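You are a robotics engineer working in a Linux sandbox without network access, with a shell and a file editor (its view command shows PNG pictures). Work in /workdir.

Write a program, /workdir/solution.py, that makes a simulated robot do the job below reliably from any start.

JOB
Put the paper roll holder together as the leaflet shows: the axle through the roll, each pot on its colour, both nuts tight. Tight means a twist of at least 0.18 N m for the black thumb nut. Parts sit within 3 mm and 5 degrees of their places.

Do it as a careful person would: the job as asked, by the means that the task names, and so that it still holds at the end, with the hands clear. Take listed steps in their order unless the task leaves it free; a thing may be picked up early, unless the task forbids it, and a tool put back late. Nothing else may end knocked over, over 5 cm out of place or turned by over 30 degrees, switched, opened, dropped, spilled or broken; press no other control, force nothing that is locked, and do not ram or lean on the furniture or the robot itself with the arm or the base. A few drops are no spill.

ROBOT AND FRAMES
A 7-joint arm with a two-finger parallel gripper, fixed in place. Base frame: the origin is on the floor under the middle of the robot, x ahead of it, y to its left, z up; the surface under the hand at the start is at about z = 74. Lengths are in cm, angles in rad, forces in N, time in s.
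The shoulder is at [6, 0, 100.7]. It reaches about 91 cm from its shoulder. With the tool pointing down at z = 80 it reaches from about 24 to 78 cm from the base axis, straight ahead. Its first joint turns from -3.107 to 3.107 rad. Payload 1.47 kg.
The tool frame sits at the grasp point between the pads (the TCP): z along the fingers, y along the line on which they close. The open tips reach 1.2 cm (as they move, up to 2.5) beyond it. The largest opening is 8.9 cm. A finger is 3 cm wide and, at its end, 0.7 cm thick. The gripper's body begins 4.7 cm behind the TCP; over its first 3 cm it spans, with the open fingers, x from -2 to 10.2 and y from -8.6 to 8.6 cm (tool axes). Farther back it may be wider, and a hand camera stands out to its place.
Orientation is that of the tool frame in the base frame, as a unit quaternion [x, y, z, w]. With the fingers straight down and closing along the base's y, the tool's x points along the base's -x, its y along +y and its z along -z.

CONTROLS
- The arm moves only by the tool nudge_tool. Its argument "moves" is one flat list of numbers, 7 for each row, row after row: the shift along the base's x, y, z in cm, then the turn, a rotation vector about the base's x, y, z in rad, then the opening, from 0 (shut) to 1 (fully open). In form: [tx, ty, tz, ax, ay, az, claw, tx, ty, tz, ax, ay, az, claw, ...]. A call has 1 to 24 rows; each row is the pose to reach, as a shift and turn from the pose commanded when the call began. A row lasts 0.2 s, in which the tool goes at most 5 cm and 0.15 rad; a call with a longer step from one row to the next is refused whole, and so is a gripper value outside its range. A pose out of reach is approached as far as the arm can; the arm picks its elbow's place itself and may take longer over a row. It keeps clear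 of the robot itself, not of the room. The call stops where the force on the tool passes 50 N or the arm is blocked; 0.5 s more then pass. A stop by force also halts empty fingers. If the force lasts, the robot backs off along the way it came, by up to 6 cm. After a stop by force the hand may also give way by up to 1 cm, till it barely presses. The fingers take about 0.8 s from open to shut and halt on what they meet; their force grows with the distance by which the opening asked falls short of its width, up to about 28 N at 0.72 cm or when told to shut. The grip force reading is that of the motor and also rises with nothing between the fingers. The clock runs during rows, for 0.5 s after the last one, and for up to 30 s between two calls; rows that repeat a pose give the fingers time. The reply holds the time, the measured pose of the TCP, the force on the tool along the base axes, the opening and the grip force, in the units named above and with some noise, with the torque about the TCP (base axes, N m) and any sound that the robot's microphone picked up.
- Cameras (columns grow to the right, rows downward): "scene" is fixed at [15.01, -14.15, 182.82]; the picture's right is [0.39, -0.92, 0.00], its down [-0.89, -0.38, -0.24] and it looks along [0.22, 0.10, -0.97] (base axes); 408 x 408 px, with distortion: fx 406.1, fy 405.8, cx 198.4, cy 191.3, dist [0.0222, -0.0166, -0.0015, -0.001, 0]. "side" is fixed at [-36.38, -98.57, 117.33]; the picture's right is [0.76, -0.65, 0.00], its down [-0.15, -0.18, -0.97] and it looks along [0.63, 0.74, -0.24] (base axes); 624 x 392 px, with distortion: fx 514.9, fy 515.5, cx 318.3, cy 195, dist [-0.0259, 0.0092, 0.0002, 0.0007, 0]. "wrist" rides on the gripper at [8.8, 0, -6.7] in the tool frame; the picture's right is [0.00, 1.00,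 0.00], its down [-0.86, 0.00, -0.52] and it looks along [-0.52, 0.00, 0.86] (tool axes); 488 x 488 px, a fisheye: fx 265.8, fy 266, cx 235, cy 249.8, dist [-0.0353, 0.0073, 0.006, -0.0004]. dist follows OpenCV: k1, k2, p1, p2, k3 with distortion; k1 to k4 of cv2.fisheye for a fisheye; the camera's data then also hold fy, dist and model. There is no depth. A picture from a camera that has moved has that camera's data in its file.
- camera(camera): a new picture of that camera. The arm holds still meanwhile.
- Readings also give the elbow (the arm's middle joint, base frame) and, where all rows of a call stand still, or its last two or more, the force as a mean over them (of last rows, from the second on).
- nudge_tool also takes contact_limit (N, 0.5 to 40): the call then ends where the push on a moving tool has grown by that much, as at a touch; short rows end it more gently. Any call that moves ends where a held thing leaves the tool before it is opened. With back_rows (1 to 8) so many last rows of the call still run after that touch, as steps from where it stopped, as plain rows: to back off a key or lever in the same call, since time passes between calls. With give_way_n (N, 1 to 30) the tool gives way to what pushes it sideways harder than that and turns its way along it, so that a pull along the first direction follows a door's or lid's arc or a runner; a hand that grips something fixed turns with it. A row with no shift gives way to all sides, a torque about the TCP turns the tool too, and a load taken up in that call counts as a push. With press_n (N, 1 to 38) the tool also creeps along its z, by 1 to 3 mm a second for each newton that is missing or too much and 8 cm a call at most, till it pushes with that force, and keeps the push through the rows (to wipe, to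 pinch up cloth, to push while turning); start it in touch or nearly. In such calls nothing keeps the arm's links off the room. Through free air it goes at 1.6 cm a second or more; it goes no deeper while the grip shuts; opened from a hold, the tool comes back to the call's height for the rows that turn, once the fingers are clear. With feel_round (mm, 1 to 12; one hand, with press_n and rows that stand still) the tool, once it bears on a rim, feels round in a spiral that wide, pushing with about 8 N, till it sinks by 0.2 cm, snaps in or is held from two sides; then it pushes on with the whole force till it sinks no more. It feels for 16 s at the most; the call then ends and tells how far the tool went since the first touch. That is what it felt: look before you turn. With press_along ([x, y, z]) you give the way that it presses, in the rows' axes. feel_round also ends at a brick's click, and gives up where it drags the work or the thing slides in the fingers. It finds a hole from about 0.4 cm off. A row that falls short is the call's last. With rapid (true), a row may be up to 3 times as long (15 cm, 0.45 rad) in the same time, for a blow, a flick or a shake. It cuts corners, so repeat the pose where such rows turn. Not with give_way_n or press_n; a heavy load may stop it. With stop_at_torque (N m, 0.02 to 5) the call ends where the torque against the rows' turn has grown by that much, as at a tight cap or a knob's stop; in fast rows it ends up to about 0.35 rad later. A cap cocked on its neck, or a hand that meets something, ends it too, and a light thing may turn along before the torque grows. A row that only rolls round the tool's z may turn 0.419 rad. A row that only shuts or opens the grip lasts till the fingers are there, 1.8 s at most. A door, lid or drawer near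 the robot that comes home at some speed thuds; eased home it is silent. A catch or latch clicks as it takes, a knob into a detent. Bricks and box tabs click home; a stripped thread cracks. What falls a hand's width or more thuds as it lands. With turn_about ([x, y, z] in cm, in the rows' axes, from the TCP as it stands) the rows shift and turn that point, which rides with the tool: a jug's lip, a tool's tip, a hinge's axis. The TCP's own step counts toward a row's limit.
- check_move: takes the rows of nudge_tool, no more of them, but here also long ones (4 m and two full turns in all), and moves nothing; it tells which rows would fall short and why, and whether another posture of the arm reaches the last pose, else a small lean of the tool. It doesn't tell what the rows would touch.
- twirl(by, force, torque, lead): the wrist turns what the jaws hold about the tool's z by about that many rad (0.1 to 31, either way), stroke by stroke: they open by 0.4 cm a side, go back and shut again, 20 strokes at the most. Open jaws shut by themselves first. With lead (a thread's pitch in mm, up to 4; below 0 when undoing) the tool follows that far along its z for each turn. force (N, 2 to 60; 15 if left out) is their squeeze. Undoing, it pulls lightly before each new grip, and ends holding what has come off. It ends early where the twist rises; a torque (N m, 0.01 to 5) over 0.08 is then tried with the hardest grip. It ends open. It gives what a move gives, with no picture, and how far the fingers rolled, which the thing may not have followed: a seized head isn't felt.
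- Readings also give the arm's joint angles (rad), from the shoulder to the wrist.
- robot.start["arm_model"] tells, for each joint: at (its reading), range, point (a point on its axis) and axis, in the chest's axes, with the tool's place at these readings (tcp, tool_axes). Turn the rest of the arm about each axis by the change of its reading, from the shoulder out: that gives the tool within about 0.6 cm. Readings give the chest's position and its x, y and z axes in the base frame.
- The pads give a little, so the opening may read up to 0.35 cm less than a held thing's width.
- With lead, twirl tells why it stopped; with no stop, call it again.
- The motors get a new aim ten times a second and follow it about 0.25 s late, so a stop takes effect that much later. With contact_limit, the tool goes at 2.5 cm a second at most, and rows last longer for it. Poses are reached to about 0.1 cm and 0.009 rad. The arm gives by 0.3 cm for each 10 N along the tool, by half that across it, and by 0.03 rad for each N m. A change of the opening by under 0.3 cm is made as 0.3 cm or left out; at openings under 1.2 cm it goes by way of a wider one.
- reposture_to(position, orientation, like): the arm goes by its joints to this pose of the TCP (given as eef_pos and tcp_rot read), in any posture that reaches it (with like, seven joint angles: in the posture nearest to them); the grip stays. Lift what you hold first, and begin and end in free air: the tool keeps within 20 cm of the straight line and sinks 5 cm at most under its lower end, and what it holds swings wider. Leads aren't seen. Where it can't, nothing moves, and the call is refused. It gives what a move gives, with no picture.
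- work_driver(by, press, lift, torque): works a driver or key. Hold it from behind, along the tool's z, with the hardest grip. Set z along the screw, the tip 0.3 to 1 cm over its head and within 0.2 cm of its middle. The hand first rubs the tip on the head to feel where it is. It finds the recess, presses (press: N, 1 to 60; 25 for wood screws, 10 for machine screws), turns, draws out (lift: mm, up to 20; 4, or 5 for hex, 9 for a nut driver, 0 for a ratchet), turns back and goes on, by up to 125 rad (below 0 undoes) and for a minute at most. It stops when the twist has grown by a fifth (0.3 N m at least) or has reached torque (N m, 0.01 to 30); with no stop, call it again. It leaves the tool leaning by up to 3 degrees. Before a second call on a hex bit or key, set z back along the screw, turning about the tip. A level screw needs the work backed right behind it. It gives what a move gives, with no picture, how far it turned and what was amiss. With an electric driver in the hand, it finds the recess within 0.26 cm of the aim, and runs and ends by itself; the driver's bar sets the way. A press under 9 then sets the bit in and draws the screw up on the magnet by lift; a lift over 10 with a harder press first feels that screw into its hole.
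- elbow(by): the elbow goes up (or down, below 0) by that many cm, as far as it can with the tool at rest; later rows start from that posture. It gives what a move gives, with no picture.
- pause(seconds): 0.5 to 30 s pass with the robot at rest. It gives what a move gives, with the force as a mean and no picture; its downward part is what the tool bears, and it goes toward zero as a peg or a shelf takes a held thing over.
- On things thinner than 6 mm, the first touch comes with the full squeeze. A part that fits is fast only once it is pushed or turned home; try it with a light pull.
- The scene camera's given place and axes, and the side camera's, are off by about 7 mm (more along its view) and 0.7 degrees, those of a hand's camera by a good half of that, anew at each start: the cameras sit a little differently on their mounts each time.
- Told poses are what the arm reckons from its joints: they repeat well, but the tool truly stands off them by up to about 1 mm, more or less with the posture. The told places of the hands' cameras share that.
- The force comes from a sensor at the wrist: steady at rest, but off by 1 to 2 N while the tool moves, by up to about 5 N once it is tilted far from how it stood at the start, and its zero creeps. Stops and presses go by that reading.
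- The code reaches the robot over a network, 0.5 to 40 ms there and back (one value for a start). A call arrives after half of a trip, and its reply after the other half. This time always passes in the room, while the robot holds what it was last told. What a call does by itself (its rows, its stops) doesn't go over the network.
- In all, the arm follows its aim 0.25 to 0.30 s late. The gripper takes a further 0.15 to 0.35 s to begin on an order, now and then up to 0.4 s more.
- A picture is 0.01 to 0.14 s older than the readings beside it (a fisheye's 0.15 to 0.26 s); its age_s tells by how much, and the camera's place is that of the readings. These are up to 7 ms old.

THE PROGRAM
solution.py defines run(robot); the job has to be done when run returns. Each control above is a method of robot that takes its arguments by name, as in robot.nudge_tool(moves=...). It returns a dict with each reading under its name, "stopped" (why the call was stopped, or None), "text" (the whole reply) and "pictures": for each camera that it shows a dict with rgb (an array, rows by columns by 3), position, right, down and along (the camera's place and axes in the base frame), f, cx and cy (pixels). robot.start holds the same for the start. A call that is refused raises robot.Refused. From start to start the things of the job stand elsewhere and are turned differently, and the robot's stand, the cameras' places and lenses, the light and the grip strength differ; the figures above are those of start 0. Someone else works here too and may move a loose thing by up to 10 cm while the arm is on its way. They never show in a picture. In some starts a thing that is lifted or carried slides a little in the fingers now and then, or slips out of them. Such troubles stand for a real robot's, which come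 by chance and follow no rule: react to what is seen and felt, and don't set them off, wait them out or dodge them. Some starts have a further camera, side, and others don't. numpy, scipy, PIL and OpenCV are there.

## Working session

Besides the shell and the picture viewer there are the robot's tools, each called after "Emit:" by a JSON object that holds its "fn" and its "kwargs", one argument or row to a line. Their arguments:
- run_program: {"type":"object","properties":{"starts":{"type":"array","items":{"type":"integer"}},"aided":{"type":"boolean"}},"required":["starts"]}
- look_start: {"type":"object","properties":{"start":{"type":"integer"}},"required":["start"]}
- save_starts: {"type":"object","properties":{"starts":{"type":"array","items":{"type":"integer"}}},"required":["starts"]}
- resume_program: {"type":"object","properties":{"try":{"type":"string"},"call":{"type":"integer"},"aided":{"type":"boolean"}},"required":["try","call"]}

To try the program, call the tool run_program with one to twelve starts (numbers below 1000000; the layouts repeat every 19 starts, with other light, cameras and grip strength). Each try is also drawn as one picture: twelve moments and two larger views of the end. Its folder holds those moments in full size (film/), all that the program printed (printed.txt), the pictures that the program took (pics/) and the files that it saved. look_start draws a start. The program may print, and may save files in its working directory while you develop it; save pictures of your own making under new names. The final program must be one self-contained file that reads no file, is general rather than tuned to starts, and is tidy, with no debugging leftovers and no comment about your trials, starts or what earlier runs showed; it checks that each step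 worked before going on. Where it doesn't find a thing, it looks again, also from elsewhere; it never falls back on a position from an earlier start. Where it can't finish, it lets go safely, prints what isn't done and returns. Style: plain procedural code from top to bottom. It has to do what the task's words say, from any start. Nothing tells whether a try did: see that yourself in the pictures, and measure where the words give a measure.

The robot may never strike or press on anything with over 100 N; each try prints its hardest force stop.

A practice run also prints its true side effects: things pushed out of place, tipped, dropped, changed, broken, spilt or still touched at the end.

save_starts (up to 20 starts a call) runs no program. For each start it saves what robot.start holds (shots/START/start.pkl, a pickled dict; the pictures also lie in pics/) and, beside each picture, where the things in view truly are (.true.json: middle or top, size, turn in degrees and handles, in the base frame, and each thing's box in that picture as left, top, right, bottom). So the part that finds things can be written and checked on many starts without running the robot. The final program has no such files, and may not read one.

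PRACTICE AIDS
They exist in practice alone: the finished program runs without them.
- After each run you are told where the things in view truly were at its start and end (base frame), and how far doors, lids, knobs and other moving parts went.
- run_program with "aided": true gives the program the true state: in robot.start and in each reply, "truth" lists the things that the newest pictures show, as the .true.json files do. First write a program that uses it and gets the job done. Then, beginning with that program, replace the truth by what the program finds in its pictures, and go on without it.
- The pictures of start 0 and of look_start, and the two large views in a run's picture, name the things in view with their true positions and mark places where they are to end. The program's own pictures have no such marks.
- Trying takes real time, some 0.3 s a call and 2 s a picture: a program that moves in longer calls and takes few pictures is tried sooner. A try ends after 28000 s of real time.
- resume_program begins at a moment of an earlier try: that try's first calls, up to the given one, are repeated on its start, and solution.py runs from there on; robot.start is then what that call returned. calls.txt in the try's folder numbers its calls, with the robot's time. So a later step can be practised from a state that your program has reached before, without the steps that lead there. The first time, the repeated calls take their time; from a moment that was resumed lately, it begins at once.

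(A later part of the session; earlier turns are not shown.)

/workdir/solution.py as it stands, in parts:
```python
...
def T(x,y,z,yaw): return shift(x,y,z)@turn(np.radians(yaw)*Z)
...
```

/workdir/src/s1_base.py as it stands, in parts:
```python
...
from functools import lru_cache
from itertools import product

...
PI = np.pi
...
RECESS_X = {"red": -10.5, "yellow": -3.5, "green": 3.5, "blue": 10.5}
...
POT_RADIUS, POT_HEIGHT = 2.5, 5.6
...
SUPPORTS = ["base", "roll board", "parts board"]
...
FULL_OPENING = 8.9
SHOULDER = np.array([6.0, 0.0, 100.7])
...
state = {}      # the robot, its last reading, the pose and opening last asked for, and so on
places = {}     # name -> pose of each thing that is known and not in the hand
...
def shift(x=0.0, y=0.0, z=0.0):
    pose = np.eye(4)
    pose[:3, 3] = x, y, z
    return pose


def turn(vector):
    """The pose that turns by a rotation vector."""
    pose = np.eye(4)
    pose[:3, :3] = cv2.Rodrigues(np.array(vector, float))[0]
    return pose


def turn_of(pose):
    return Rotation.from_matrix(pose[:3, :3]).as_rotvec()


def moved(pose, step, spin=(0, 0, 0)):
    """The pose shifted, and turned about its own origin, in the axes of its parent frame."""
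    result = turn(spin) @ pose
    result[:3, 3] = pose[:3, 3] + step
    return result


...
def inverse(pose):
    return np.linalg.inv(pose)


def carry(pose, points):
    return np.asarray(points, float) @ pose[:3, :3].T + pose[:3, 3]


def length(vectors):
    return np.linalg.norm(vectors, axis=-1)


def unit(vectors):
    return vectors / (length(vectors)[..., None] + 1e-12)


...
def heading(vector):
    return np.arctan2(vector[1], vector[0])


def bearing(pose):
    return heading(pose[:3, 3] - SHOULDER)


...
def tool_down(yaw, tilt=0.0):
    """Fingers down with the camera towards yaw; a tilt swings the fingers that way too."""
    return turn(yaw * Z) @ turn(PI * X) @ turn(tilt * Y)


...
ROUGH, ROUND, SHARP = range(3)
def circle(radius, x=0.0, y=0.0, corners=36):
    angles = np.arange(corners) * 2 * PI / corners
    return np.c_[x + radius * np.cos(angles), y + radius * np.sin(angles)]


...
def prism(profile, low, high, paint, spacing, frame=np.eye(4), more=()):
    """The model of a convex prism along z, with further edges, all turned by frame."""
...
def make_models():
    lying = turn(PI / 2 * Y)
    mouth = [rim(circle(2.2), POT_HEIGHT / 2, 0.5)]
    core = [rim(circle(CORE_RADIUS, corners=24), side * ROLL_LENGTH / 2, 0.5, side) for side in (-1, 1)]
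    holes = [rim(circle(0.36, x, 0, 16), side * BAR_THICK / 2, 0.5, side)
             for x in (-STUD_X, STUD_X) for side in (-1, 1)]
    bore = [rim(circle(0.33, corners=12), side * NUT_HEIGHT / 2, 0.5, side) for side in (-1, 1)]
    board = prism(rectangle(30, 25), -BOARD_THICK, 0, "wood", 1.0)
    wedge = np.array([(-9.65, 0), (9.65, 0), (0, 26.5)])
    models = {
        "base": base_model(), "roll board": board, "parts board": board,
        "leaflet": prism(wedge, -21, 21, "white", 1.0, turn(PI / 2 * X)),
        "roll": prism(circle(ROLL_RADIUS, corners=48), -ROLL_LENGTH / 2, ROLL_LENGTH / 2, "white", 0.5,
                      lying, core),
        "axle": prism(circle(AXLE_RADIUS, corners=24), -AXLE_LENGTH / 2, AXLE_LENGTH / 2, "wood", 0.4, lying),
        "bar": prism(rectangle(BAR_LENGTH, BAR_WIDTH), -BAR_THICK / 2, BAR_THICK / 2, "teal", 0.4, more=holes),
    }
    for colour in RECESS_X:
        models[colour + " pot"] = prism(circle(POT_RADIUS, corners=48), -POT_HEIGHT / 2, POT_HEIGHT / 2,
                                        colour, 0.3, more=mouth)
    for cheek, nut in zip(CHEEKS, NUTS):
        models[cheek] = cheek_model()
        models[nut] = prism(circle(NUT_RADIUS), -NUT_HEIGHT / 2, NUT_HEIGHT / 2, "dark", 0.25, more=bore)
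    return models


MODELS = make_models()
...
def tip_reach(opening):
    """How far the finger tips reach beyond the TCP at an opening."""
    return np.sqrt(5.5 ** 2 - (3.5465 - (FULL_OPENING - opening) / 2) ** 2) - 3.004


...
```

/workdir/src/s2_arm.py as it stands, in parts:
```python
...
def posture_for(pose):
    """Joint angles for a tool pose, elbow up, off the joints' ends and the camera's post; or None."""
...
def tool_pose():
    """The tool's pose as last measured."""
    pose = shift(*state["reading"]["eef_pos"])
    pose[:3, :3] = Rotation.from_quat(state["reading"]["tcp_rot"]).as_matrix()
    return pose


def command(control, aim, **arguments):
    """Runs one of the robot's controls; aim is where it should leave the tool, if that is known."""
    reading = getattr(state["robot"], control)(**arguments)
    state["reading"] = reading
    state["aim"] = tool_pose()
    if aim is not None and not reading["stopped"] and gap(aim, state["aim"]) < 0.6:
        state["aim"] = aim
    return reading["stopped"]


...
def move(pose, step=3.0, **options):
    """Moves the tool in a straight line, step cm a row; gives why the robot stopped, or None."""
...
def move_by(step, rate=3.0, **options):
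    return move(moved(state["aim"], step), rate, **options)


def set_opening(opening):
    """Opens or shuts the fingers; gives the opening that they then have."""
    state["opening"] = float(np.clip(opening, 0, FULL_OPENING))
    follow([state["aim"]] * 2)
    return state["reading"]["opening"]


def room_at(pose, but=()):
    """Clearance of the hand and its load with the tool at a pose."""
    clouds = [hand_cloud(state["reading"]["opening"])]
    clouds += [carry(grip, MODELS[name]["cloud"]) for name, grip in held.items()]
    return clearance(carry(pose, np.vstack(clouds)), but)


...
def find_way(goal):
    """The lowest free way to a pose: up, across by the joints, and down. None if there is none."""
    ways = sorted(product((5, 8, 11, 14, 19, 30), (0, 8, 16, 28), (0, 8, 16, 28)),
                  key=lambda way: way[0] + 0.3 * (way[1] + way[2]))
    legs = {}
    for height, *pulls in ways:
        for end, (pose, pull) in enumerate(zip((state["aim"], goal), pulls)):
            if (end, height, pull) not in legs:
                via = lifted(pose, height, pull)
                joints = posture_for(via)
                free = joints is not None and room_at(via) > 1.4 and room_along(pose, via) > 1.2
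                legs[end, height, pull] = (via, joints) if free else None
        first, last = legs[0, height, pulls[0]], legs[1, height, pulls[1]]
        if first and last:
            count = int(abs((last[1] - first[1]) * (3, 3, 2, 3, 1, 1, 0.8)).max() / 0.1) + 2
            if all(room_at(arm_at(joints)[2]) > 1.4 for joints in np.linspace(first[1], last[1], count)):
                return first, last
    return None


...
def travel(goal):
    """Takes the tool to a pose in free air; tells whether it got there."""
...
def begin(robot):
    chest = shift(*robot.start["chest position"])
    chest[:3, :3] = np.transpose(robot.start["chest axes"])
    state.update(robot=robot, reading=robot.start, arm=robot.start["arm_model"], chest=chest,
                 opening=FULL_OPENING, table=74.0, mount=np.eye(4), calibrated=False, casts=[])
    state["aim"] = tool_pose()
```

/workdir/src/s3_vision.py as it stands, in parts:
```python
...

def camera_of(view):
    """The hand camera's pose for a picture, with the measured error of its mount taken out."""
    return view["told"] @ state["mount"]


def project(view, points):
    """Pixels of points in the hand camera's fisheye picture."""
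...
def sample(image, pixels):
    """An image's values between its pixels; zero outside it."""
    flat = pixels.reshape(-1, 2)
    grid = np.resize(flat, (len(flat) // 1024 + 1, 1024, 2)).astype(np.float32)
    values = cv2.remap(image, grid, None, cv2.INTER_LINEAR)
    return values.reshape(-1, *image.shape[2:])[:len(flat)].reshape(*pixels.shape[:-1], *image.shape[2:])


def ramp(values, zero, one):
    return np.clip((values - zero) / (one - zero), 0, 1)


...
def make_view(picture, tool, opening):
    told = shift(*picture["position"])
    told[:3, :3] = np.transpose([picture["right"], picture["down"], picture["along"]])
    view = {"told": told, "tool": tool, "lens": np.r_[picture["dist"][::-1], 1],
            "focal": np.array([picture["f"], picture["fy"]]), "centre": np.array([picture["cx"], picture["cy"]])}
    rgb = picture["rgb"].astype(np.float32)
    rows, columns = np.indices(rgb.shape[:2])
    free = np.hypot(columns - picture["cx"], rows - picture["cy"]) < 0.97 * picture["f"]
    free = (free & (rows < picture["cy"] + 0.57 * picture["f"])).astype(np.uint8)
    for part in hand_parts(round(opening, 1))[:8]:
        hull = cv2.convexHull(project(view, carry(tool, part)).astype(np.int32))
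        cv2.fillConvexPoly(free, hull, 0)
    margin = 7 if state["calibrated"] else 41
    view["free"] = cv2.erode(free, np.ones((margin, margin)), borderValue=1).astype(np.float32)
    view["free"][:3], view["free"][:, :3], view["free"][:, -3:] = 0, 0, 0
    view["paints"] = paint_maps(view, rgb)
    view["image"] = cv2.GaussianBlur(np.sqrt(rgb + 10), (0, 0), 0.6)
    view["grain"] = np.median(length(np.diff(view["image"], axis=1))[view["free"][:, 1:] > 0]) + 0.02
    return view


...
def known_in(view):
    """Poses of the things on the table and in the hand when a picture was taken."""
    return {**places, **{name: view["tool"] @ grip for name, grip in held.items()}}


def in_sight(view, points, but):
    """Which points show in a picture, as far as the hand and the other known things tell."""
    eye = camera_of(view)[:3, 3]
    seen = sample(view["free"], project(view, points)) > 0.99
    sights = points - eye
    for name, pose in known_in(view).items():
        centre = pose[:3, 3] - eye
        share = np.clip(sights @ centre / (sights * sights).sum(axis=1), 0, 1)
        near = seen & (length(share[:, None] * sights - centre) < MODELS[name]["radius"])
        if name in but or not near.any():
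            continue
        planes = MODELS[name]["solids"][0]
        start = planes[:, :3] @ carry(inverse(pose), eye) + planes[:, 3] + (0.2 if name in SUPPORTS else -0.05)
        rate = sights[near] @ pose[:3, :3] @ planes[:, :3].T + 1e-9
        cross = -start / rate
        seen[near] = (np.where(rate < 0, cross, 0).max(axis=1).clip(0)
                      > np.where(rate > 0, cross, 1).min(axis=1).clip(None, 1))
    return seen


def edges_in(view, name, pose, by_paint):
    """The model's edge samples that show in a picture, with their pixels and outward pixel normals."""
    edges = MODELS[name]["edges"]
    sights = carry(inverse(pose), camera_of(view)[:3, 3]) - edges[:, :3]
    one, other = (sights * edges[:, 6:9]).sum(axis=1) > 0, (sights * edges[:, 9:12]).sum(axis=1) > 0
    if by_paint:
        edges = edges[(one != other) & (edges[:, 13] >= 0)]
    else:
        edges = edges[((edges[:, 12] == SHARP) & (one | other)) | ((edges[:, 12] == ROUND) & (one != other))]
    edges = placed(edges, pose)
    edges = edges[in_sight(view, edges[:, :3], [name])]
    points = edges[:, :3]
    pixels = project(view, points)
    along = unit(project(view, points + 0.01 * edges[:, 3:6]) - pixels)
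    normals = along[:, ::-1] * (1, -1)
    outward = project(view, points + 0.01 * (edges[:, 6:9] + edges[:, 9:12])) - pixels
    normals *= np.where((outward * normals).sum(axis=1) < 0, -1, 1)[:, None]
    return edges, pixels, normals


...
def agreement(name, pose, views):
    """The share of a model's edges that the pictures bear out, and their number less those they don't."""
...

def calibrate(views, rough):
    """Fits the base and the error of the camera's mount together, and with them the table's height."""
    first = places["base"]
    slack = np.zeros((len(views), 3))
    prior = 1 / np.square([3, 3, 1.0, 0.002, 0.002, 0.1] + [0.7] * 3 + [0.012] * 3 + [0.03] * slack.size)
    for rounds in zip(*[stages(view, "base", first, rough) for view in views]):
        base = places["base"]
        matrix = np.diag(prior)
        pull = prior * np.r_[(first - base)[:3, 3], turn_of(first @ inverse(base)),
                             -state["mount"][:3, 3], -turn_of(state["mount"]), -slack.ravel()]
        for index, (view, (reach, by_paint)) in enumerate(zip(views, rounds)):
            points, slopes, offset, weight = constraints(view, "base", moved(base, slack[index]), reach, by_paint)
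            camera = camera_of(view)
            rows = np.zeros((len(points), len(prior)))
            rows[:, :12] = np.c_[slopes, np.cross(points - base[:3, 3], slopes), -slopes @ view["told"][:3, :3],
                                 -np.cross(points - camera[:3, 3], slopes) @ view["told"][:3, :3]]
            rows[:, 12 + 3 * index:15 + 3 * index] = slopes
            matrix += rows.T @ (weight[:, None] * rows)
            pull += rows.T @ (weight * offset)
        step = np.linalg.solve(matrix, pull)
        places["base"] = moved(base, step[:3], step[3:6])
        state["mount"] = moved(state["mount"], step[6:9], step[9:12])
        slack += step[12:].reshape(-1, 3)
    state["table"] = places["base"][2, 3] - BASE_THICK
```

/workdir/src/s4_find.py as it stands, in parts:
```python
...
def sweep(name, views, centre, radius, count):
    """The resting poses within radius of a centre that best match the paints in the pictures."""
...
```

```bash
cd /workdir; python3 - <<'E'
import re
p='src/s1_base.py'; s=open(p).read()
s=s.replace('''        models[colour + " pot"] = prism(circle(POT_RADIUS, corners=48), -POT_HEIGHT / 2, POT_HEIGHT / 2,
                                        colour, 0.3, more=mouth)
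''','''        pot = prism(circle(POT_RADIUS, corners=48), -POT_HEIGHT / 2, POT_HEIGHT / 2, colour, 0.3, more=mouth)
        pot["edges"][len(mouth[0]):, 12] = ROUND
        models[colour + " pot"] = pot
''')
s=s.replace('''    for colour in RECESS_X:
        pot =''','''    models["leaflet"]["edges"] = models["leaflet"]["edges"][models["leaflet"]["edges"][:, 0] < 0.01]
    for colour in RECESS_X:
        pot =''')
open(p,'w').write(s)

p='src/s2_arm.py'; s=open(p).read()
s=s.replace('''    ways = sorted(product((5, 8, 11, 14, 19, 30), (0, 8, 16, 28), (0, 8, 16, 28)),
                  key=lambda way: way[0] + 0.3 * (way[1] + way[2]))
''','''    heights = (5, 7, 9, 11, 14, 19, 30) if held else (12, 19, 30)
    ways = sorted(product(heights, (0, 8, 16, 28), (0, 8, 16, 28)), key=lambda way: way[0] + 0.3 * (way[1] + way[2]))
''')
s=s.replace('''    state["aim"] = tool_pose()
'''.join(['calibrated=False, casts=[])\n','']),'''calibrated=False, casts=[], mounted=[], holes=[])
    state["aim"] = tool_pose()
    state["eye"] = inverse(tool_pose()) @ camera_pose(robot.start["pictures"]["wrist"])
''')
open(p,'w').write(s)

p='src/s3_vision.py'; s=open(p).read()
s=s.replace('''def camera_of(view):''','''def camera_pose(picture):
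    """A camera's pose as the robot tells it."""
    pose = shift(*picture["position"])
    pose[:3, :3] = np.transpose([picture["right"], picture["down"], picture["along"]])
    return pose


def camera_of(view):''')
s=s.replace('''    told = shift(*picture["position"])
    told[:3, :3] = np.transpose([picture["right"], picture["down"], picture["along"]])
    view = {"told": told,''','''    view = {"told": camera_pose(picture),''')
a=s.index('def in_sight'); b=s.index('def edges_in')
s=s[:a]+'''def unhidden(eye, points, things, but):
    """Which points none of the things hides from an eye."""
    seen, sights = np.ones(len(points), bool), points - eye
    for name, pose in things.items():
        centre = pose[:3, 3] - eye
        share = np.clip(sights @ centre / (sights * sights).sum(axis=1), 0, 1)
        near = seen & (length(share[:, None] * sights - centre) < MODELS[name]["radius"])
        if name in but or not near.any():
            continue
        planes = MODELS[name]["solids"][0]
        start = planes[:, :3] @ carry(inverse(pose), eye) + planes[:, 3] + (0.2 if name in SUPPORTS else -0.05)
        rate = sights[near] @ pose[:3, :3] @ planes[:, :3].T + 1e-9
        cross = -start / rate
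        seen[near] = (np.where(rate < 0, cross, 0).max(axis=1).clip(0)
                      > np.where(rate > 0, cross, 1).min(axis=1).clip(None, 1))
    return seen


def in_sight(view, points, but):
    """Which points show in a picture, as far as the hand and the other known things tell."""
    seen = sample(view["free"], project(view, points)) > 0.99
    seen[seen] = unhidden(camera_of(view)[:3, 3], points[seen], known_in(view), but)
    return seen


'''+s[b:]
s=s.replace('''def calibrate(views, rough):
    """Fits the base and the error of the camera's mount together, and with them the table's height."""''','''def calibrate(views, rough, height_doubt=1.0):
    """Fits the base and the error of the camera's mount together, and with them the table's height."""''')
s=s.replace("np.square([3, 3, 1.0, 0.002, 0.002, 0.1]","np.square([3, 3, height_doubt, 0.002, 0.002, 0.1]")
open(p,'w').write(s)
E
cat > src/s5_look.py <<'E'


# ---------------------------------------------------------------- looking

def viewpoint(target, yaw, tilt, distance):
    """The tool pose at which the hand camera looks at a point from a distance."""
    return shift(*target) @ tool_down(yaw, tilt) @ shift(*-carry(state["eye"], distance * Z))


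def look_down(angles, reach=42):
    """Pictures from high above the table, at these bearings."""
    views = []
    for angle in angles:
        spot = carry(shift(*SHOULDER[:2], state["table"]) @ turn(angle * Z), reach * X)
        if travel(viewpoint(spot, angle, 0.54, 47)):
            views.append(take_view())
    return views


def look_at(target, count=2, distance=20, but=(), earlier=()):
    """Close pictures of a point, from sides that differ from each other and from those of earlier pictures."""
    options = list(product(np.arange(12) * PI / 6, (0.0, 0.35, 0.7, -0.3), (0, 9)))
    poses = np.array([viewpoint(target, yaw, tilt, distance + more) for yaw, tilt, more in options])
    eyes = (poses @ state["eye"])[:, :3, 3]
    costs = np.array([0.6 * abs(tilt) + 0.15 * more for _, tilt, more in options])
    costs += [0 if unhidden(eye, np.array([target]), places, but)[0] else 3 for eye in eyes]
    views = []
    for _ in range(count):
        total = costs + [0.25 * length(turn_of(pose @ inverse(state["aim"]))) for pose in poses]
        for view in [*earlier, *views]:
            total += 3 * ramp(length(unit(eyes - target) - unit(camera_of(view)[:3, 3] - target)), 0.8, 0)
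        free = (pose for pose in poses[total.argsort()] if room_at(pose) > 2.5 and posture_for(pose) is not None)
        if any(travel(pose) for pose in islice(free, 4)):
            views.append(take_view())
    return views
E
sed -i 's/^from itertools import product/from itertools import islice, product/' src/s1_base.py
cat > src/hooks.py <<'E'


np.set_printoptions(precision=2,suppress=True,linewidth=200)
import pickle,time as _time
LOG=open('log.txt','w'); _n=[0,0]
def log(*a):
    LOG.write('[%d t%.0f c%.0f] '%(_n[1],state['reading']['time'],_time.process_time())+' '.join(str(x) for x in a)+'\n'); LOG.flush()
def desc(p): return '%s yaw%.1f tilt%.1f'%(p[:3,3],np.degrees(heading(p[:3,0])),np.degrees(np.arccos(np.clip(p[2,2],-1,1))))
_command=command
def command(control,aim,**a):
    s=_command(control,aim,**a); _n[1]+=1; r=state['reading']
    LOG.write('   . %d %s %s t%.0f %s F%s M%s w%.2f %s\n'%(_n[1],control,{k:v for k,v in a.items() if k not in('moves','position','like','orientation')},r['time'],np.array(r['eef_pos']),np.array(r['contact_force']),np.array(r['moment']),r['opening'],(r['stopped'] or '')+(' || '+r['text'][:600].replace('\n',' | ') if control=='twirl' or 'feel_round' in a else ''))); LOG.flush(); return s
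def take_view():
    state["reading"] = state["robot"].pause(seconds=0.5)
    r=state["robot"].camera(camera="wrist"); _n[1]+=2
    d=dict(state['reading']); d.update(r); d.update(places=dict(places),held=dict(held),mount=state['mount'],table=state['table'],tag=state.get('tag'),calibrated=state['calibrated'])
    pickle.dump(d,open('v%03d.pkl'%_n[0],'wb')); LOG.write('   . %d view v%03d\n'%(_n[1],_n[0])); _n[0]+=1
    state['truth']=r.get('truth')
    return make_view(r["pictures"]["wrist"], tool_pose(), state["reading"]["opening"])
E
cat > src/c1.py <<'E'


def run(robot):
    begin(robot); T={}
    def note(t):
        for x in t or []: T[(x['name'],round(x['centre'][0]),round(x['centre'][1]))]=x
    note(robot.start['truth'])
    state['tag']='first'
    views=look_down([bearing(state['aim'])]); note(state['truth'])
    places['base']=sweep('base',views,SHOULDER,85,1)[0]; log('base',desc(places['base']))
    b=bearing(places['base']); state['tag']='survey'
    angles=[b+k*0.45 for k in (-2,-1,0,1,2)]
    for a in sorted(angles,reverse=bool(bearing(state['aim'])>b)):
        views+=look_down([a]); note(state['truth'])
    calibrate(views,3); log('base',desc(places['base']),agreement('base',places['base'],views))
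    def tp(t): return shift(*t['centre'])@turn(np.radians(t['yaw'])*Z)
    for t in T.values():
        if 'leaflet' in t['name']: places['leaflet']=shift(*t['centre'][:2],74)@turn(np.radians(t['yaw']+90)*Z)
    state['tag']='base'
    views+=look_at(places['base'][:3,3],3,28)
    calibrate(views,1); log('base',desc(places['base']),agreement('base',places['base'],views))
    state['tag']='touch'
    set_opening(0); spot=places['base']@shift(0,-3,0)
    pose=shift(*spot[:3,3])@shift(z=tip_reach(0))@tool_down(bearing(spot)+PI/2)
    if travel(moved(pose,3*Z)):
        move(moved(pose,0.7*Z),1); move(moved(pose,-0.7*Z),0.08,contact_limit=3); state['reading']=robot.pause(seconds=0.5)
        top=tool_pose()[2,3]-tip_reach(state['reading']['opening']); log('touch',top,state['reading']['contact_force'])
        move_by(8*Z); set_opening(FULL_OPENING)
        places['base'][2,3]=top; calibrate(views,0,0.01); log('base',desc(places['base']),agreement('base',places['base'],views))
    state['calibrated']=True
    pickle.dump(list(T.values()),open('truth.pkl','wb'))
    for t in sorted(T.values(),key=lambda t:heading(np.array(t['centre'])-SHOULDER)):
        if any(k in t['name'] for k in ('pot','cheek','nut','axle','guide','drawing')):
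            state['tag']=(t['name'],t['centre']); v=look_at(np.array(t['centre'])); log(t['name'],len(v))
E
cat src/s[1-9]_*.py src/hooks.py src/c1.py > solution.py; python3 -c "import ast;ast.parse(open('solution.py').read())"; tail -8 src/s2_arm.py; rm -f log.txt
```

```text
def begin(robot):
    chest = shift(*robot.start["chest position"])
    chest[:3, :3] = np.transpose(robot.start["chest axes"])
    state.update(robot=robot, reading=robot.start, arm=robot.start["arm_model"], chest=chest,
                 opening=FULL_OPENING, table=74.0, mount=np.eye(4), calibrated=False, casts=[], mounted=[], holes=[])
    state["aim"] = tool_pose()
    state["eye"] = inverse(tool_pose()) @ camera_pose(robot.start["pictures"]["wrist"])
```

Emit:
{"fn": "run_program", "kwargs": {
  "starts": [21,22,23,24,25,26,27,30,31,33,36,37],
  "aided": true
}}

```text
start 21: the program ran to its end; ended at 166 s after 133 calls; force stops 0; side effects: none; picture: runs/013_start21/film.png
truly, at the start (base frame, cm): roll holder base middle [32.2, 45.5, 76.1], turned 53.0 degrees; slotted holder cheek middle [47.4, 22.5, 78.9], turned -46.0 degrees; slotted holder cheek middle [55.3, 30.2, 78.9], turned -46.0 degrees; green crayon pot middle [45.3, 36.9, 76.5], turned 45.0 degrees; red crayon pot middle [58.8, 11.7, 78.6], turned 62.0 degrees; blue crayon pot middle [64.2, 30.3, 78.6], turned 169.0 degrees; yellow crayon pot middle [68.3, 22.1, 78.6], turned -34.0 degrees; drawing paper roll middle [8.0, 74.3, 78.0], turned 46.0 degrees; wooden roll axle middle [13.9, 68.6, 77.6], turned 46.0 degrees; paper guide bar middle [19.0, 63.8, 77.1], turned 46.0 degrees; black thumb nut middle [47.9, 15.4, 76.4], turned -73.0 degrees; black thumb nut middle [53.4, 2.4, 76.4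], turned -78.0 degrees; holder parts board middle [56.2, 20.6, 74.9], turned -46.0 degrees; paper roll holder leaflet middle [55.2, 65.1, 87.3], turned -46.0 degrees
truly, at the end (base frame, cm): roll holder base middle [32.2, 45.5, 76.1], turned 53.0 degrees; slotted holder cheek middle [47.4, 22.5, 78.9], turned -46.0 degrees; slotted holder cheek middle [55.3, 30.2, 78.9], turned -46.0 degrees; green crayon pot middle [45.3, 36.9, 76.5], turned 45.0 degrees; red crayon pot middle [58.8, 11.7, 78.6], turned 62.0 degrees; blue crayon pot middle [64.2, 30.3, 78.6], turned 169.0 degrees; yellow crayon pot middle [68.3, 22.1, 78.6], turned -34.0 degrees; drawing paper roll middle [8.0, 74.3, 78.0], turned 46.0 degrees; wooden roll axle middle [13.9, 68.6, 77.6], turned 46.0 degrees; paper guide bar middle [19.0, 63.8, 77.1], turned 46.0 degrees; black thumb nut middle [47.9, 15.4, 76.4], turned -73.0 degrees; black thumb nut middle [53.4, 2.4, 76.4], turned -78.0 degrees; paper roll board middle [13.2, 69.3, 75.6], turned -44.0 degrees; hut wall board middle [21.2, 78.5, 54.4], turned 135.0 degrees

start 22: the program ran to its end; ended at 157 s after 125 calls; force stops 0; side effects: none; picture: runs/013_start22/film.png
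truly, at the start (base frame, cm): roll holder base middle [46.3, 11.3, 76.1], turned -91.0 degrees; slotted holder cheek middle [36.5, -16.2, 78.9], turned -92.0 degrees; slotted holder cheek middle [47.5, -16.6, 78.9], turned -92.0 degrees; green crayon pot middle [40.5, -22.7, 78.6], turned -7.0 degrees; red crayon pot middle [42.5, -35.7, 78.6], turned -121.0 degrees; blue crayon pot middle [52.1, -23.1, 78.6], turned 7.0 degrees; yellow crayon pot middle [50.7, -34.2, 78.6], turned 14.0 degrees; drawing paper roll middle [42.7, 50.8, 78.0], turned 1.0 degrees; wooden roll axle middle [42.8, 42.6, 77.6], turned 1.0 degrees; paper guide bar middle [43.0, 35.6, 77.1], turned 1.0 degrees; black thumb nut middle [25.7, -11.2, 75.5], turned 53.0 degrees; black thumb nut middle [28.6, -18.7, 76.4], turned -46.0 degrees; holder parts board middle [41.3, -23.8, 74.9], turned -92.0 degrees
truly, at the end (base frame, cm): roll holder base middle [46.3, 11.3, 76.1], turned -91.0 degrees; slotted holder cheek middle [36.5, -16.2, 78.9], turned -92.0 degrees; slotted holder cheek middle [47.5, -16.6, 78.9], turned -92.0 degrees; green crayon pot middle [40.5, -22.7, 78.6], turned -7.0 degrees; red crayon pot middle [42.5, -35.7, 78.6], turned -121.0 degrees; blue crayon pot middle [52.1, -23.1, 78.6], turned 7.0 degrees; yellow crayon pot middle [50.7, -34.2, 78.6], turned 14.0 degrees; drawing paper roll middle [42.7, 50.8, 78.0], turned 1.0 degrees; wooden roll axle middle [42.8, 42.6, 77.6], turned 1.0 degrees; paper guide bar middle [43.0, 35.6, 77.1], turned 1.0 degrees; black thumb nut middle [25.7, -11.2, 75.5], turned 53.0 degrees; black thumb nut middle [28.6, -18.7, 76.4], turned -46.0 degrees; paper roll board middle [42.8, 43.6, 75.6], turned -89.0 degrees

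start 23: the program crashed; ended at 0 s after 0 calls; force stops 0; side effects: none; picture: runs/013_start23/film.png
truly, at the start (base frame, cm): roll holder base middle [25.7, 42.2, 76.1], turned 133.0 degrees; slotted holder cheek middle [42.9, 20.1, 78.9], turned -40.0 degrees; slotted holder cheek middle [50.1, 28.5, 78.9], turned -40.0 degrees; green crayon pot middle [57.6, -3.7, 76.5], turned -131.0 degrees; red crayon pot middle [60.7, 11.8, 78.6], turned 138.0 degrees; blue crayon pot middle [52.1, 36.7, 78.6], turned 143.0 degrees; yellow crayon pot middle [71.1, 26.2, 77.5], turned -7.0 degrees; drawing paper roll middle [0.1, 75.3, 78.0], turned 41.0 degrees; wooden roll axle middle [5.5, 69.2, 77.6], turned 41.0 degrees; paper guide bar middle [10.1, 63.9, 77.1], turned 41.0 degrees; black thumb nut middle [45.3, 5.9, 76.4], turned -74.0 degrees; black thumb nut middle [43.8, 15.4, 76.4], turned -139.0 degrees; holder parts board middle [51.9, 19.0, 74.9], turned -40.0 degrees
truly, at the end (base frame, cm): roll holder base middle [25.7, 42.2, 76.1], turned 133.0 degrees; slotted holder cheek middle [42.9, 20.1, 78.9], turned -40.0 degrees; slotted holder cheek middle [50.1, 28.5, 78.9], turned -40.0 degrees; green crayon pot middle [57.6, -3.7, 76.5], turned -131.0 degrees; red crayon pot middle [60.7, 11.8, 78.6], turned 138.0 degrees; blue crayon pot middle [52.1, 36.7, 78.6], turned 143.0 degrees; yellow crayon pot middle [71.1, 26.2, 77.5], turned -7.0 degrees; drawing paper roll middle [0.1, 75.3, 78.0], turned 41.0 degrees; wooden roll axle middle [5.5, 69.2, 77.6], turned 41.0 degrees; paper guide bar middle [10.1, 63.9, 77.1], turned 41.0 degrees; black thumb nut middle [45.3, 5.9, 76.4], turned -74.0 degrees; black thumb nut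 middle [43.8, 15.4, 76.4], turned -139.0 degrees; holder parts board middle [51.9, 19.0, 74.9], turned -40.0 degrees
Traceback (most recent call last):
  File "solution.py", line 984, in run
    views=look_down([bearing(state['aim'])]); note(state['truth'])
                                                   ~~~~~^^^^^^^^^
KeyError: 'truth'

start 24: the program ran to its end; ended at 171 s after 129 calls; force stops 0; side effects: none; picture: runs/013_start24/film.png
truly, at the start (base frame, cm): roll holder base middle [43.3, 7.3, 76.1], turned 88.0 degrees; slotted holder cheek middle [40.6, -18.8, 78.9], turned -85.0 degrees; slotted holder cheek middle [51.6, -17.8, 78.9], turned -85.0 degrees; green crayon pot middle [49.3, -23.5, 78.6], turned 26.0 degrees; red crayon pot middle [35.6, -26.6, 78.6], turned 95.0 degrees; blue crayon pot middle [61.7, -32.6, 78.6], turned 46.0 degrees; yellow crayon pot middle [54.4, -33.3, 78.6], turned -85.0 degrees; drawing paper roll middle [45.3, 50.4, 78.0], turned 8.0 degrees; wooden roll axle middle [46.5, 42.3, 77.6], turned 8.0 degrees; paper guide bar middle [47.5, 35.3, 77.1], turned 8.0 degrees; black thumb nut middle [36.9, -34.3, 76.4], turned -54.0 degrees; black thumb nut middle [27.8, -37.1, 74.6], turned -31.0 degrees; paper roll holder leaflet middle [74.4, 6.1, 87.3], turned -90.0 degrees; paper roll board middle [46.3, 43.3, 75.6], turned -82.0 degrees
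truly, at the end (base frame, cm): roll holder base middle [43.3, 7.3, 76.1], turned 88.0 degrees; slotted holder cheek middle [40.6, -18.8, 78.9], turned -85.0 degrees; slotted holder cheek middle [51.6, -17.8, 78.9], turned -85.0 degrees; green crayon pot middle [49.3, -23.5, 78.6], turned 26.0 degrees; red crayon pot middle [35.6, -26.6, 78.6], turned 95.0 degrees; blue crayon pot middle [61.7, -32.6, 78.6], turned 46.0 degrees; yellow crayon pot middle [54.4, -33.3, 78.6], turned -85.0 degrees; drawing paper roll middle [45.3, 50.4, 78.0], turned 8.0 degrees; wooden roll axle middle [46.5, 42.3, 77.6], turned 8.0 degrees; paper guide bar middle [47.5, 35.3, 77.1], turned 8.0 degrees; black thumb nut middle [36.9, -34.3, 76.4], turned -54.0 degrees; black thumb nut middle [27.8, -37.1, 74.6], turned -31.0 degrees; paper roll board middle [46.3, 43.3, 75.6], turned -82.0 degrees

start 25: the program ran to its end; ended at 168 s after 139 calls; force stops 0; side effects: none; picture: runs/013_start25/film.png
truly, at the start (base frame, cm): roll holder base middle [43.3, -2.6, 76.1], turned 82.0 degrees; slotted holder cheek middle [40.3, -30.1, 78.9], turned -94.0 degrees; slotted holder cheek middle [51.3, -31.0, 78.9], turned -94.0 degrees; green crayon pot middle [31.9, -30.1, 78.6], turned 134.0 degrees; red crayon pot middle [30.5, -43.0, 78.6], turned 165.0 degrees; blue crayon pot middle [66.4, -36.2, 76.5], turned -86.0 degrees; yellow crayon pot middle [65.6, -55.0, 76.5], turned -126.0 degrees; drawing paper roll middle [47.9, 39.0, 78.0], turned -4.0 degrees; wooden roll axle middle [47.3, 30.8, 77.6], turned -4.0 degrees; paper guide bar middle [46.8, 23.9, 77.1], turned -4.0 degrees; black thumb nut middle [50.4, -36.4, 76.4], turned -21.0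 degrees; black thumb nut middle [31.1, -48.9, 76.4], turned 75.0 degrees; paper roll board middle [47.4, 31.8, 75.6], turned -94.0 degrees
truly, at the end (base frame, cm): roll holder base middle [43.3, -2.6, 76.1], turned 82.0 degrees; slotted holder cheek middle [40.3, -30.1, 78.9], turned -94.0 degrees; slotted holder cheek middle [51.3, -31.0, 78.9], turned -94.0 degrees; green crayon pot middle [31.9, -30.1, 78.6], turned 134.0 degrees; red crayon pot middle [30.5, -43.0, 78.6], turned 165.0 degrees; blue crayon pot middle [66.4, -36.2, 76.5], turned -86.0 degrees; yellow crayon pot middle [65.6, -55.0, 76.5], turned -126.0 degrees; drawing paper roll middle [47.9, 39.0, 78.0], turned -4.0 degrees; wooden roll axle middle [47.3, 30.8, 77.6], turned -4.0 degrees; paper guide bar middle [46.8, 23.9, 77.1], turned -4.0 degrees; black thumb nut middle [50.4, -36.4, 76.4], turned -21.0 degrees; black thumb nut middle [31.1, -48.9, 76.4], turned 75.0 degrees; paper roll board middle [47.4, 31.8, 75.6], turned -94.0 degrees

start 26: the program crashed; ended at 0 s after 0 calls; force stops 0; side effects: none; picture: runs/013_start26/film.png
truly, at the start (base frame, cm): roll holder base middle [46.4, 13.8, 76.1], turned -86.0 degrees; slotted holder cheek middle [39.2, -15.6, 78.9], turned -90.0 degrees; slotted holder cheek middle [50.2, -15.6, 78.9], turned -90.0 degrees; green crayon pot middle [31.1, -24.2, 78.6], turned -5.0 degrees; red crayon pot middle [47.5, -43.1, 76.5], turned 5.0 degrees; blue crayon pot middle [66.8, -33.7, 76.5], turned 92.0 degrees; yellow crayon pot middle [66.3, -17.4, 76.5], turned -84.0 degrees; drawing paper roll middle [48.0, 54.4, 78.0], turned -3.0 degrees; wooden roll axle middle [47.6, 46.2, 77.6], turned -3.0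 degrees; paper guide bar middle [47.2, 39.3, 77.1], turned -3.0 degrees; black thumb nut middle [38.5, -35.1, 76.4], turned -112.0 degrees; black thumb nut middle [49.7, -27.6, 76.4], turned -91.0 degrees; holder parts board middle [44.1, -23.1, 74.9], turned -90.0 degrees
truly, at the end (base frame, cm): roll holder base middle [46.4, 13.8, 76.1], turned -86.0 degrees; slotted holder cheek middle [39.2, -15.6, 78.9], turned -90.0 degrees; slotted holder cheek middle [50.2, -15.6, 78.9], turned -90.0 degrees; green crayon pot middle [31.1, -24.2, 78.6], turned -5.0 degrees; red crayon pot middle [47.5, -43.1, 76.5], turned 5.0 degrees; blue crayon pot middle [66.8, -33.7, 76.5], turned 92.0 degrees; yellow crayon pot middle [66.3, -17.4, 76.5], turned -84.0 degrees; drawing paper roll middle [48.0, 54.4, 78.0], turned -3.0 degrees; wooden roll axle middle [47.6, 46.2, 77.6], turned -3.0 degrees; paper guide bar middle [47.2, 39.3, 77.1], turned -3.0 degrees; black thumb nut middle [38.5, -35.1, 76.4], turned -112.0 degrees; black thumb nut middle [49.7, -27.6, 76.4], turned -91.0 degrees; holder parts board middle [44.1, -23.1, 74.9], turned -90.0 degrees
Traceback (most recent call last):
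  File "solution.py", line 984, in run
    views=look_down([bearing(state['aim'])]); note(state['truth'])
                                                   ~~~~~^^^^^^^^^
KeyError: 'truth'

start 27: the program ran to its end; ended at 176 s after 127 calls; force stops 0; side effects: none; picture: runs/013_start27/film.png
truly, at the start (base frame, cm): roll holder base middle [49.4, 13.0, 76.1], turned -96.0 degrees; slotted holder cheek middle [41.7, -13.3, 78.9], turned -95.0 degrees; slotted holder cheek middle [52.7, -14.3, 78.9], turned -95.0 degrees; green crayon pot middle [33.2, -21.3, 78.6], turned -17.0 degrees; red crayon pot middle [42.8, -29.1, 78.6], turned -95.0 degrees; blue crayon pot middle [58.0, -22.4, 78.6], turned -10.0 degrees; yellow crayon pot middle [54.4, -34.4, 78.6], turned 45.0 degrees; drawing paper roll middle [44.9, 55.6, 78.0], turned 7.0 degrees; wooden roll axle middle [45.9, 47.5, 77.6], turned 7.0 degrees; paper guide bar middle [46.9, 40.6, 77.1], turned 7.0 degrees; black thumb nut middle [29.1, -32.9, 75.4], turned 177.0 degrees; black thumb nut middle [30.8, -10.5, 75.4], turned 76.0 degrees; holder parts board middle [46.0, -21.2, 74.9], turned -95.0 degrees
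truly, at the end (base frame, cm): roll holder base middle [49.4, 13.0, 76.1], turned -96.0 degrees; slotted holder cheek middle [41.7, -13.3, 78.9], turned -95.0 degrees; slotted holder cheek middle [52.7, -14.3, 78.9], turned -95.0 degrees; green crayon pot middle [33.2, -21.3, 78.6], turned -17.0 degrees; red crayon pot middle [42.8, -29.1, 78.6], turned -95.0 degrees; blue crayon pot middle [58.0, -22.4, 78.6], turned -10.0 degrees; yellow crayon pot middle [54.4, -34.4, 78.6], turned 45.0 degrees; drawing paper roll middle [44.9, 55.6, 78.0], turned 7.0 degrees; wooden roll axle middle [45.9, 47.5, 77.6], turned 7.0 degrees; paper guide bar middle [46.9, 40.6, 77.1], turned 7.0 degrees; black thumb nut middle [29.1, -32.9, 75.4], turned 177.0 degrees; black thumb nut middle [30.8, -10.5, 75.4], turned 76.0 degrees; paper roll board middle [45.8, 48.5, 75.6], turned -83.0 degrees

start 30: the program ran to its end; ended at 168 s after 137 calls; force stops 0; side effects: none; picture: runs/013_start30/film.png
truly, at the start (base frame, cm): roll holder base middle [29.6, 38.8, 76.1], turned -47.0 degrees; slotted holder cheek middle [46.0, 19.9, 78.9], turned -52.0 degrees; slotted holder cheek middle [54.7, 26.7, 78.9], turned -52.0 degrees; green crayon pot middle [53.6, 11.3, 78.6], turned 117.0 degrees; red crayon pot middle [66.4, 2.4, 76.5], turned -143.0 degrees; blue crayon pot middle [72.8, 31.5, 76.5], turned -56.0 degrees; yellow crayon pot middle [74.4, 20.9, 77.5], turned -132.0 degrees; drawing paper roll middle [3.2, 69.0, 78.0], turned 50.0 degrees; wooden roll axle middle [9.5, 63.7, 77.6], turned 50.0 degrees; paper guide bar middle [14.9, 59.3, 77.1], turned 50.0 degrees; black thumb nut middle [54.8, 2.6, 76.4], turned 150.0 degrees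; black thumb nut middle [53.1, -5.0, 74.6], turned 19.0 degrees; paper roll board middle [8.7, 64.4, 75.6], turned -40.0 degrees
truly, at the end (base frame, cm): roll holder base middle [29.6, 38.8, 76.1], turned -47.0 degrees; slotted holder cheek middle [46.0, 19.9, 78.9], turned -52.0 degrees; slotted holder cheek middle [54.7, 26.7, 78.9], turned -52.0 degrees; green crayon pot middle [53.6, 11.3, 78.6], turned 117.0 degrees; red crayon pot middle [66.4, 2.4, 76.5], turned -143.0 degrees; blue crayon pot middle [72.8, 31.5, 76.5], turned -56.0 degrees; yellow crayon pot middle [74.4, 20.9, 77.5], turned -132.0 degrees; drawing paper roll middle [3.2, 69.0, 78.0], turned 50.0 degrees; wooden roll axle middle [9.5, 63.7, 77.6], turned 50.0 degrees; paper guide bar middle [14.9, 59.3, 77.1], turned 50.0 degrees; black thumb nut middle [54.8, 2.6, 76.4], turned 150.0 degrees; black thumb nut middle [53.1, -5.0, 74.6], turned 19.0 degrees; paper roll board middle [8.7, 64.4, 75.6], turned -40.0 degrees

start 31: the program ran to its end; ended at 174 s after 141 calls; force stops 0; side effects: none; picture: runs/013_start31/film.png
truly, at the start (base frame, cm): roll holder base middle [31.7, 49.8, 76.1], turned -46.0 degrees; slotted holder cheek middle [45.0, 24.0, 78.9], turned -46.0 degrees; slotted holder cheek middle [52.9, 31.7, 78.9], turned -46.0 degrees; green crayon pot middle [55.0, 21.9, 78.6], turned -30.0 degrees; red crayon pot middle [60.0, 12.0, 78.6], turned -8.0 degrees; blue crayon pot middle [71.7, 29.4, 77.5], turned 151.0 degrees; yellow crayon pot middle [68.2, 38.7, 76.5], turned 130.0 degrees; drawing paper roll middle [2.3, 76.2, 78.0], turned 52.0 degrees; wooden roll axle middle [8.7, 71.2, 77.6], turned 52.0 degrees; paper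 guide bar middle [14.2, 66.8, 77.1], turned 52.0 degrees; black thumb nut middle [63.4, 17.9, 76.4], turned 139.0 degrees; black thumb nut middle [42.0, 30.4, 75.4], turned -132.0 degrees; holder parts board middle [53.9, 22.1, 74.9], turned -46.0 degrees
truly, at the end (base frame, cm): roll holder base middle [31.7, 49.8, 76.1], turned -46.0 degrees; slotted holder cheek middle [45.0, 24.0, 78.9], turned -46.0 degrees; slotted holder cheek middle [52.9, 31.7, 78.9], turned -46.0 degrees; green crayon pot middle [55.0, 21.9, 78.6], turned -30.0 degrees; red crayon pot middle [60.0, 12.0, 78.6], turned -8.0 degrees; blue crayon pot middle [71.7, 29.4, 77.5], turned 151.0 degrees; yellow crayon pot middle [68.2, 38.7, 76.5], turned 130.0 degrees; drawing paper roll middle [2.3, 76.2, 78.0], turned 52.0 degrees; wooden roll axle middle [8.7, 71.2, 77.6], turned 52.0 degrees; paper guide bar middle [14.2, 66.8, 77.1], turned 52.0 degrees; black thumb nut middle [63.4, 17.9, 76.4], turned 139.0 degrees; black thumb nut middle [42.0, 30.4, 75.4], turned -132.0 degrees; paper roll board middle [7.9, 71.8, 75.6], turned -38.0 degrees

start 33: the program ran to its end; ended at 158 s after 126 calls; force stops 0; side effects: none; picture: runs/013_start33/film.png
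truly, at the start (base frame, cm): roll holder base middle [43.8, -0.7, 76.1], turned -91.0 degrees; slotted holder cheek middle [40.1, -31.0, 78.9], turned -92.0 degrees; slotted holder cheek middle [51.1, -31.4, 78.9], turned -92.0 degrees; green crayon pot middle [44.9, -42.2, 78.6], turned 160.0 degrees; red crayon pot middle [40.6, -50.6, 78.6], turned -53.0 degrees; blue crayon pot middle [56.0, -40.4, 78.6], turned -173.0 degrees; yellow crayon pot middle [58.3, -49.2, 78.6], turned -24.0 degrees; drawing paper roll middle [48.1, 38.5, 78.0], turned -7.0 degrees; wooden roll axle middle [47.1, 30.4, 77.6], turned -7.0 degrees; paper guide bar middle [46.2, 23.4, 77.1], turned -7.0 degrees; black thumb nut middle [41.7, -24.6, 75.4], turned -2.0 degrees; black thumb nut middle [33.5, -32.6, 76.4], turned -150.0 degrees; holder parts board middle [44.9, -38.7, 74.9], turned -92.0 degrees; small tree crown middle [48.7, -26.7, 56.6], turned 90.0 degrees; paper roll holder leaflet middle [75.0, 1.9, 87.3], turned -90.0 degrees
truly, at the end (base frame, cm): roll holder base middle [43.8, -0.7, 76.1], turned -91.0 degrees; slotted holder cheek middle [40.1, -31.0, 78.9], turned -92.0 degrees; slotted holder cheek middle [51.1, -31.4, 78.9], turned -92.0 degrees; green crayon pot middle [44.9, -42.2, 78.6], turned 160.0 degrees; red crayon pot middle [40.6, -50.6, 78.6], turned -53.0 degrees; blue crayon pot middle [56.0, -40.4, 78.6], turned -173.0 degrees; yellow crayon pot middle [58.3, -49.2, 78.6], turned -24.0 degrees; drawing paper roll middle [48.1, 38.5, 78.0], turned -7.0 degrees; wooden roll axle middle [47.1, 30.4, 77.6], turned -7.0 degrees; paper guide bar middle [46.2, 23.4, 77.1], turned -7.0 degrees; black thumb nut middle [41.7, -24.6, 75.4], turned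 -2.0 degrees; black thumb nut middle [33.5, -32.6, 76.4], turned -150.0 degrees; paper roll board middle [47.2, 31.4, 75.6], turned -97.0 degrees; hut wall board middle [60.5, 30.5, 54.4], turned 90.0 degrees; paper roll holder leaflet middle [75.0, 1.9, 87.3], turned -90.0 degrees

start 36: the program ran to its end; ended at 168 s after 132 calls; force stops 0; side effects: none; picture: runs/013_start36/film.png
truly, at the start (base frame, cm): roll holder base middle [37.8, 47.3, 76.1], turned -46.0 degrees; slotted holder cheek middle [49.0, 21.4, 78.9], turned -41.0 degrees; slotted holder cheek middle [56.3, 29.7, 78.9], turned -41.0 degrees; green crayon pot middle [55.6, 19.8, 78.6], turned 177.0 degrees; red crayon pot middle [68.0, 1.8, 76.5], turned 50.0 degrees; blue crayon pot middle [61.0, 36.2, 78.6], turned 16.0 degrees; yellow crayon pot middle [69.7, 29.7, 78.6], turned 73.0 degrees; drawing paper roll middle [6.4, 72.1, 78.0], turned 51.0 degrees; wooden roll axle middle [12.7, 66.9, 77.6], turned 51.0 degrees; paper guide bar middle [18.1, 62.5, 77.1], turned 51.0 degrees; black thumb nut middle [47.1, 14.1, 76.4], turned 59.0 degrees; black thumb nut middle [56.9, -1.0, 75.4], turned -13.0 degrees; paper roll board middle [12.0, 67.6, 75.6], turned -39.0 degrees
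truly, at the end (base frame, cm): roll holder base middle [37.8, 47.3, 76.1], turned -46.0 degrees; slotted holder cheek middle [49.0, 21.4, 78.9], turned -41.0 degrees; slotted holder cheek middle [56.3, 29.7, 78.9], turned -41.0 degrees; green crayon pot middle [55.6, 19.8, 78.6], turned 177.0 degrees; red crayon pot middle [68.0, 1.8, 76.5], turned 50.0 degrees; blue crayon pot middle [61.0, 36.2, 78.6], turned 16.0 degrees; yellow crayon pot middle [69.7, 29.7, 78.6], turned 73.0 degrees; drawing paper roll middle [6.4, 72.1, 78.0], turned 51.0 degrees; wooden roll axle middle [12.7, 66.9, 77.6], turned 51.0 degrees; paper guide bar middle [18.1, 62.5, 77.1], turned 51.0 degrees; black thumb nut middle [47.1, 14.1, 76.4], turned 59.0 degrees; black thumb nut middle [56.9, -1.0, 75.4], turned -13.0 degrees; paper roll board middle [12.0, 67.6, 75.6], turned -39.0 degrees

start 37: the program ran to its end; ended at 172 s after 135 calls; force stops 0; side effects: none; picture: runs/013_start37/film.png
truly, at the start (base frame, cm): roll holder base middle [30.2, 40.8, 76.1], turned 45.0 degrees; slotted holder cheek middle [43.9, 19.2, 78.9], turned -37.0 degrees; slotted holder cheek middle [50.5, 28.0, 78.9], turned -37.0 degrees; green crayon pot middle [52.1, 19.5, 78.6], turned -65.0 degrees; red crayon pot middle [65.9, 4.1, 76.5], turned 55.0 degrees; blue crayon pot middle [54.6, 36.0, 78.6], turned 152.0 degrees; yellow crayon pot middle [74.3, 15.9, 76.5], turned -131.0 degrees; drawing paper roll middle [5.4, 67.0, 78.0], turned 41.0 degrees; wooden roll axle middle [10.7, 60.8, 77.6], turned 41.0 degrees; paper guide bar middle [15.3, 55.5, 77.1], turned 41.0 degrees; black thumb nut middle [40.4, 11.1, 76.4], turned 48.0 degrees; black thumb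 nut middle [45.4, 9.3, 76.4], turned 135.0 degrees; holder parts board middle [52.9, 18.7, 74.9], turned -37.0 degrees; paper roll holder leaflet middle [52.8, 60.3, 87.3], turned -45.0 degrees
truly, at the end (base frame, cm): roll holder base middle [30.2, 40.8, 76.1], turned 45.0 degrees; slotted holder cheek middle [43.9, 19.2, 78.9], turned -37.0 degrees; slotted holder cheek middle [50.5, 28.0, 78.9], turned -37.0 degrees; green crayon pot middle [52.1, 19.5, 78.6], turned -65.0 degrees; red crayon pot middle [65.9, 4.1, 76.5], turned 55.0 degrees; blue crayon pot middle [54.6, 36.0, 78.6], turned 152.0 degrees; yellow crayon pot middle [74.3, 15.9, 76.5], turned -131.0 degrees; drawing paper roll middle [5.4, 67.0, 78.0], turned 41.0 degrees; wooden roll axle middle [10.7, 60.8, 77.6], turned 41.0 degrees; paper guide bar middle [15.3, 55.5, 77.1], turned 41.0 degrees; black thumb nut middle [40.4, 11.1, 76.4], turned 48.0 degrees; black thumb nut middle [45.4, 9.3, 76.4], turned 135.0 degrees; paper roll board middle [10.1, 61.6, 75.6], turned -49.0 degrees
```

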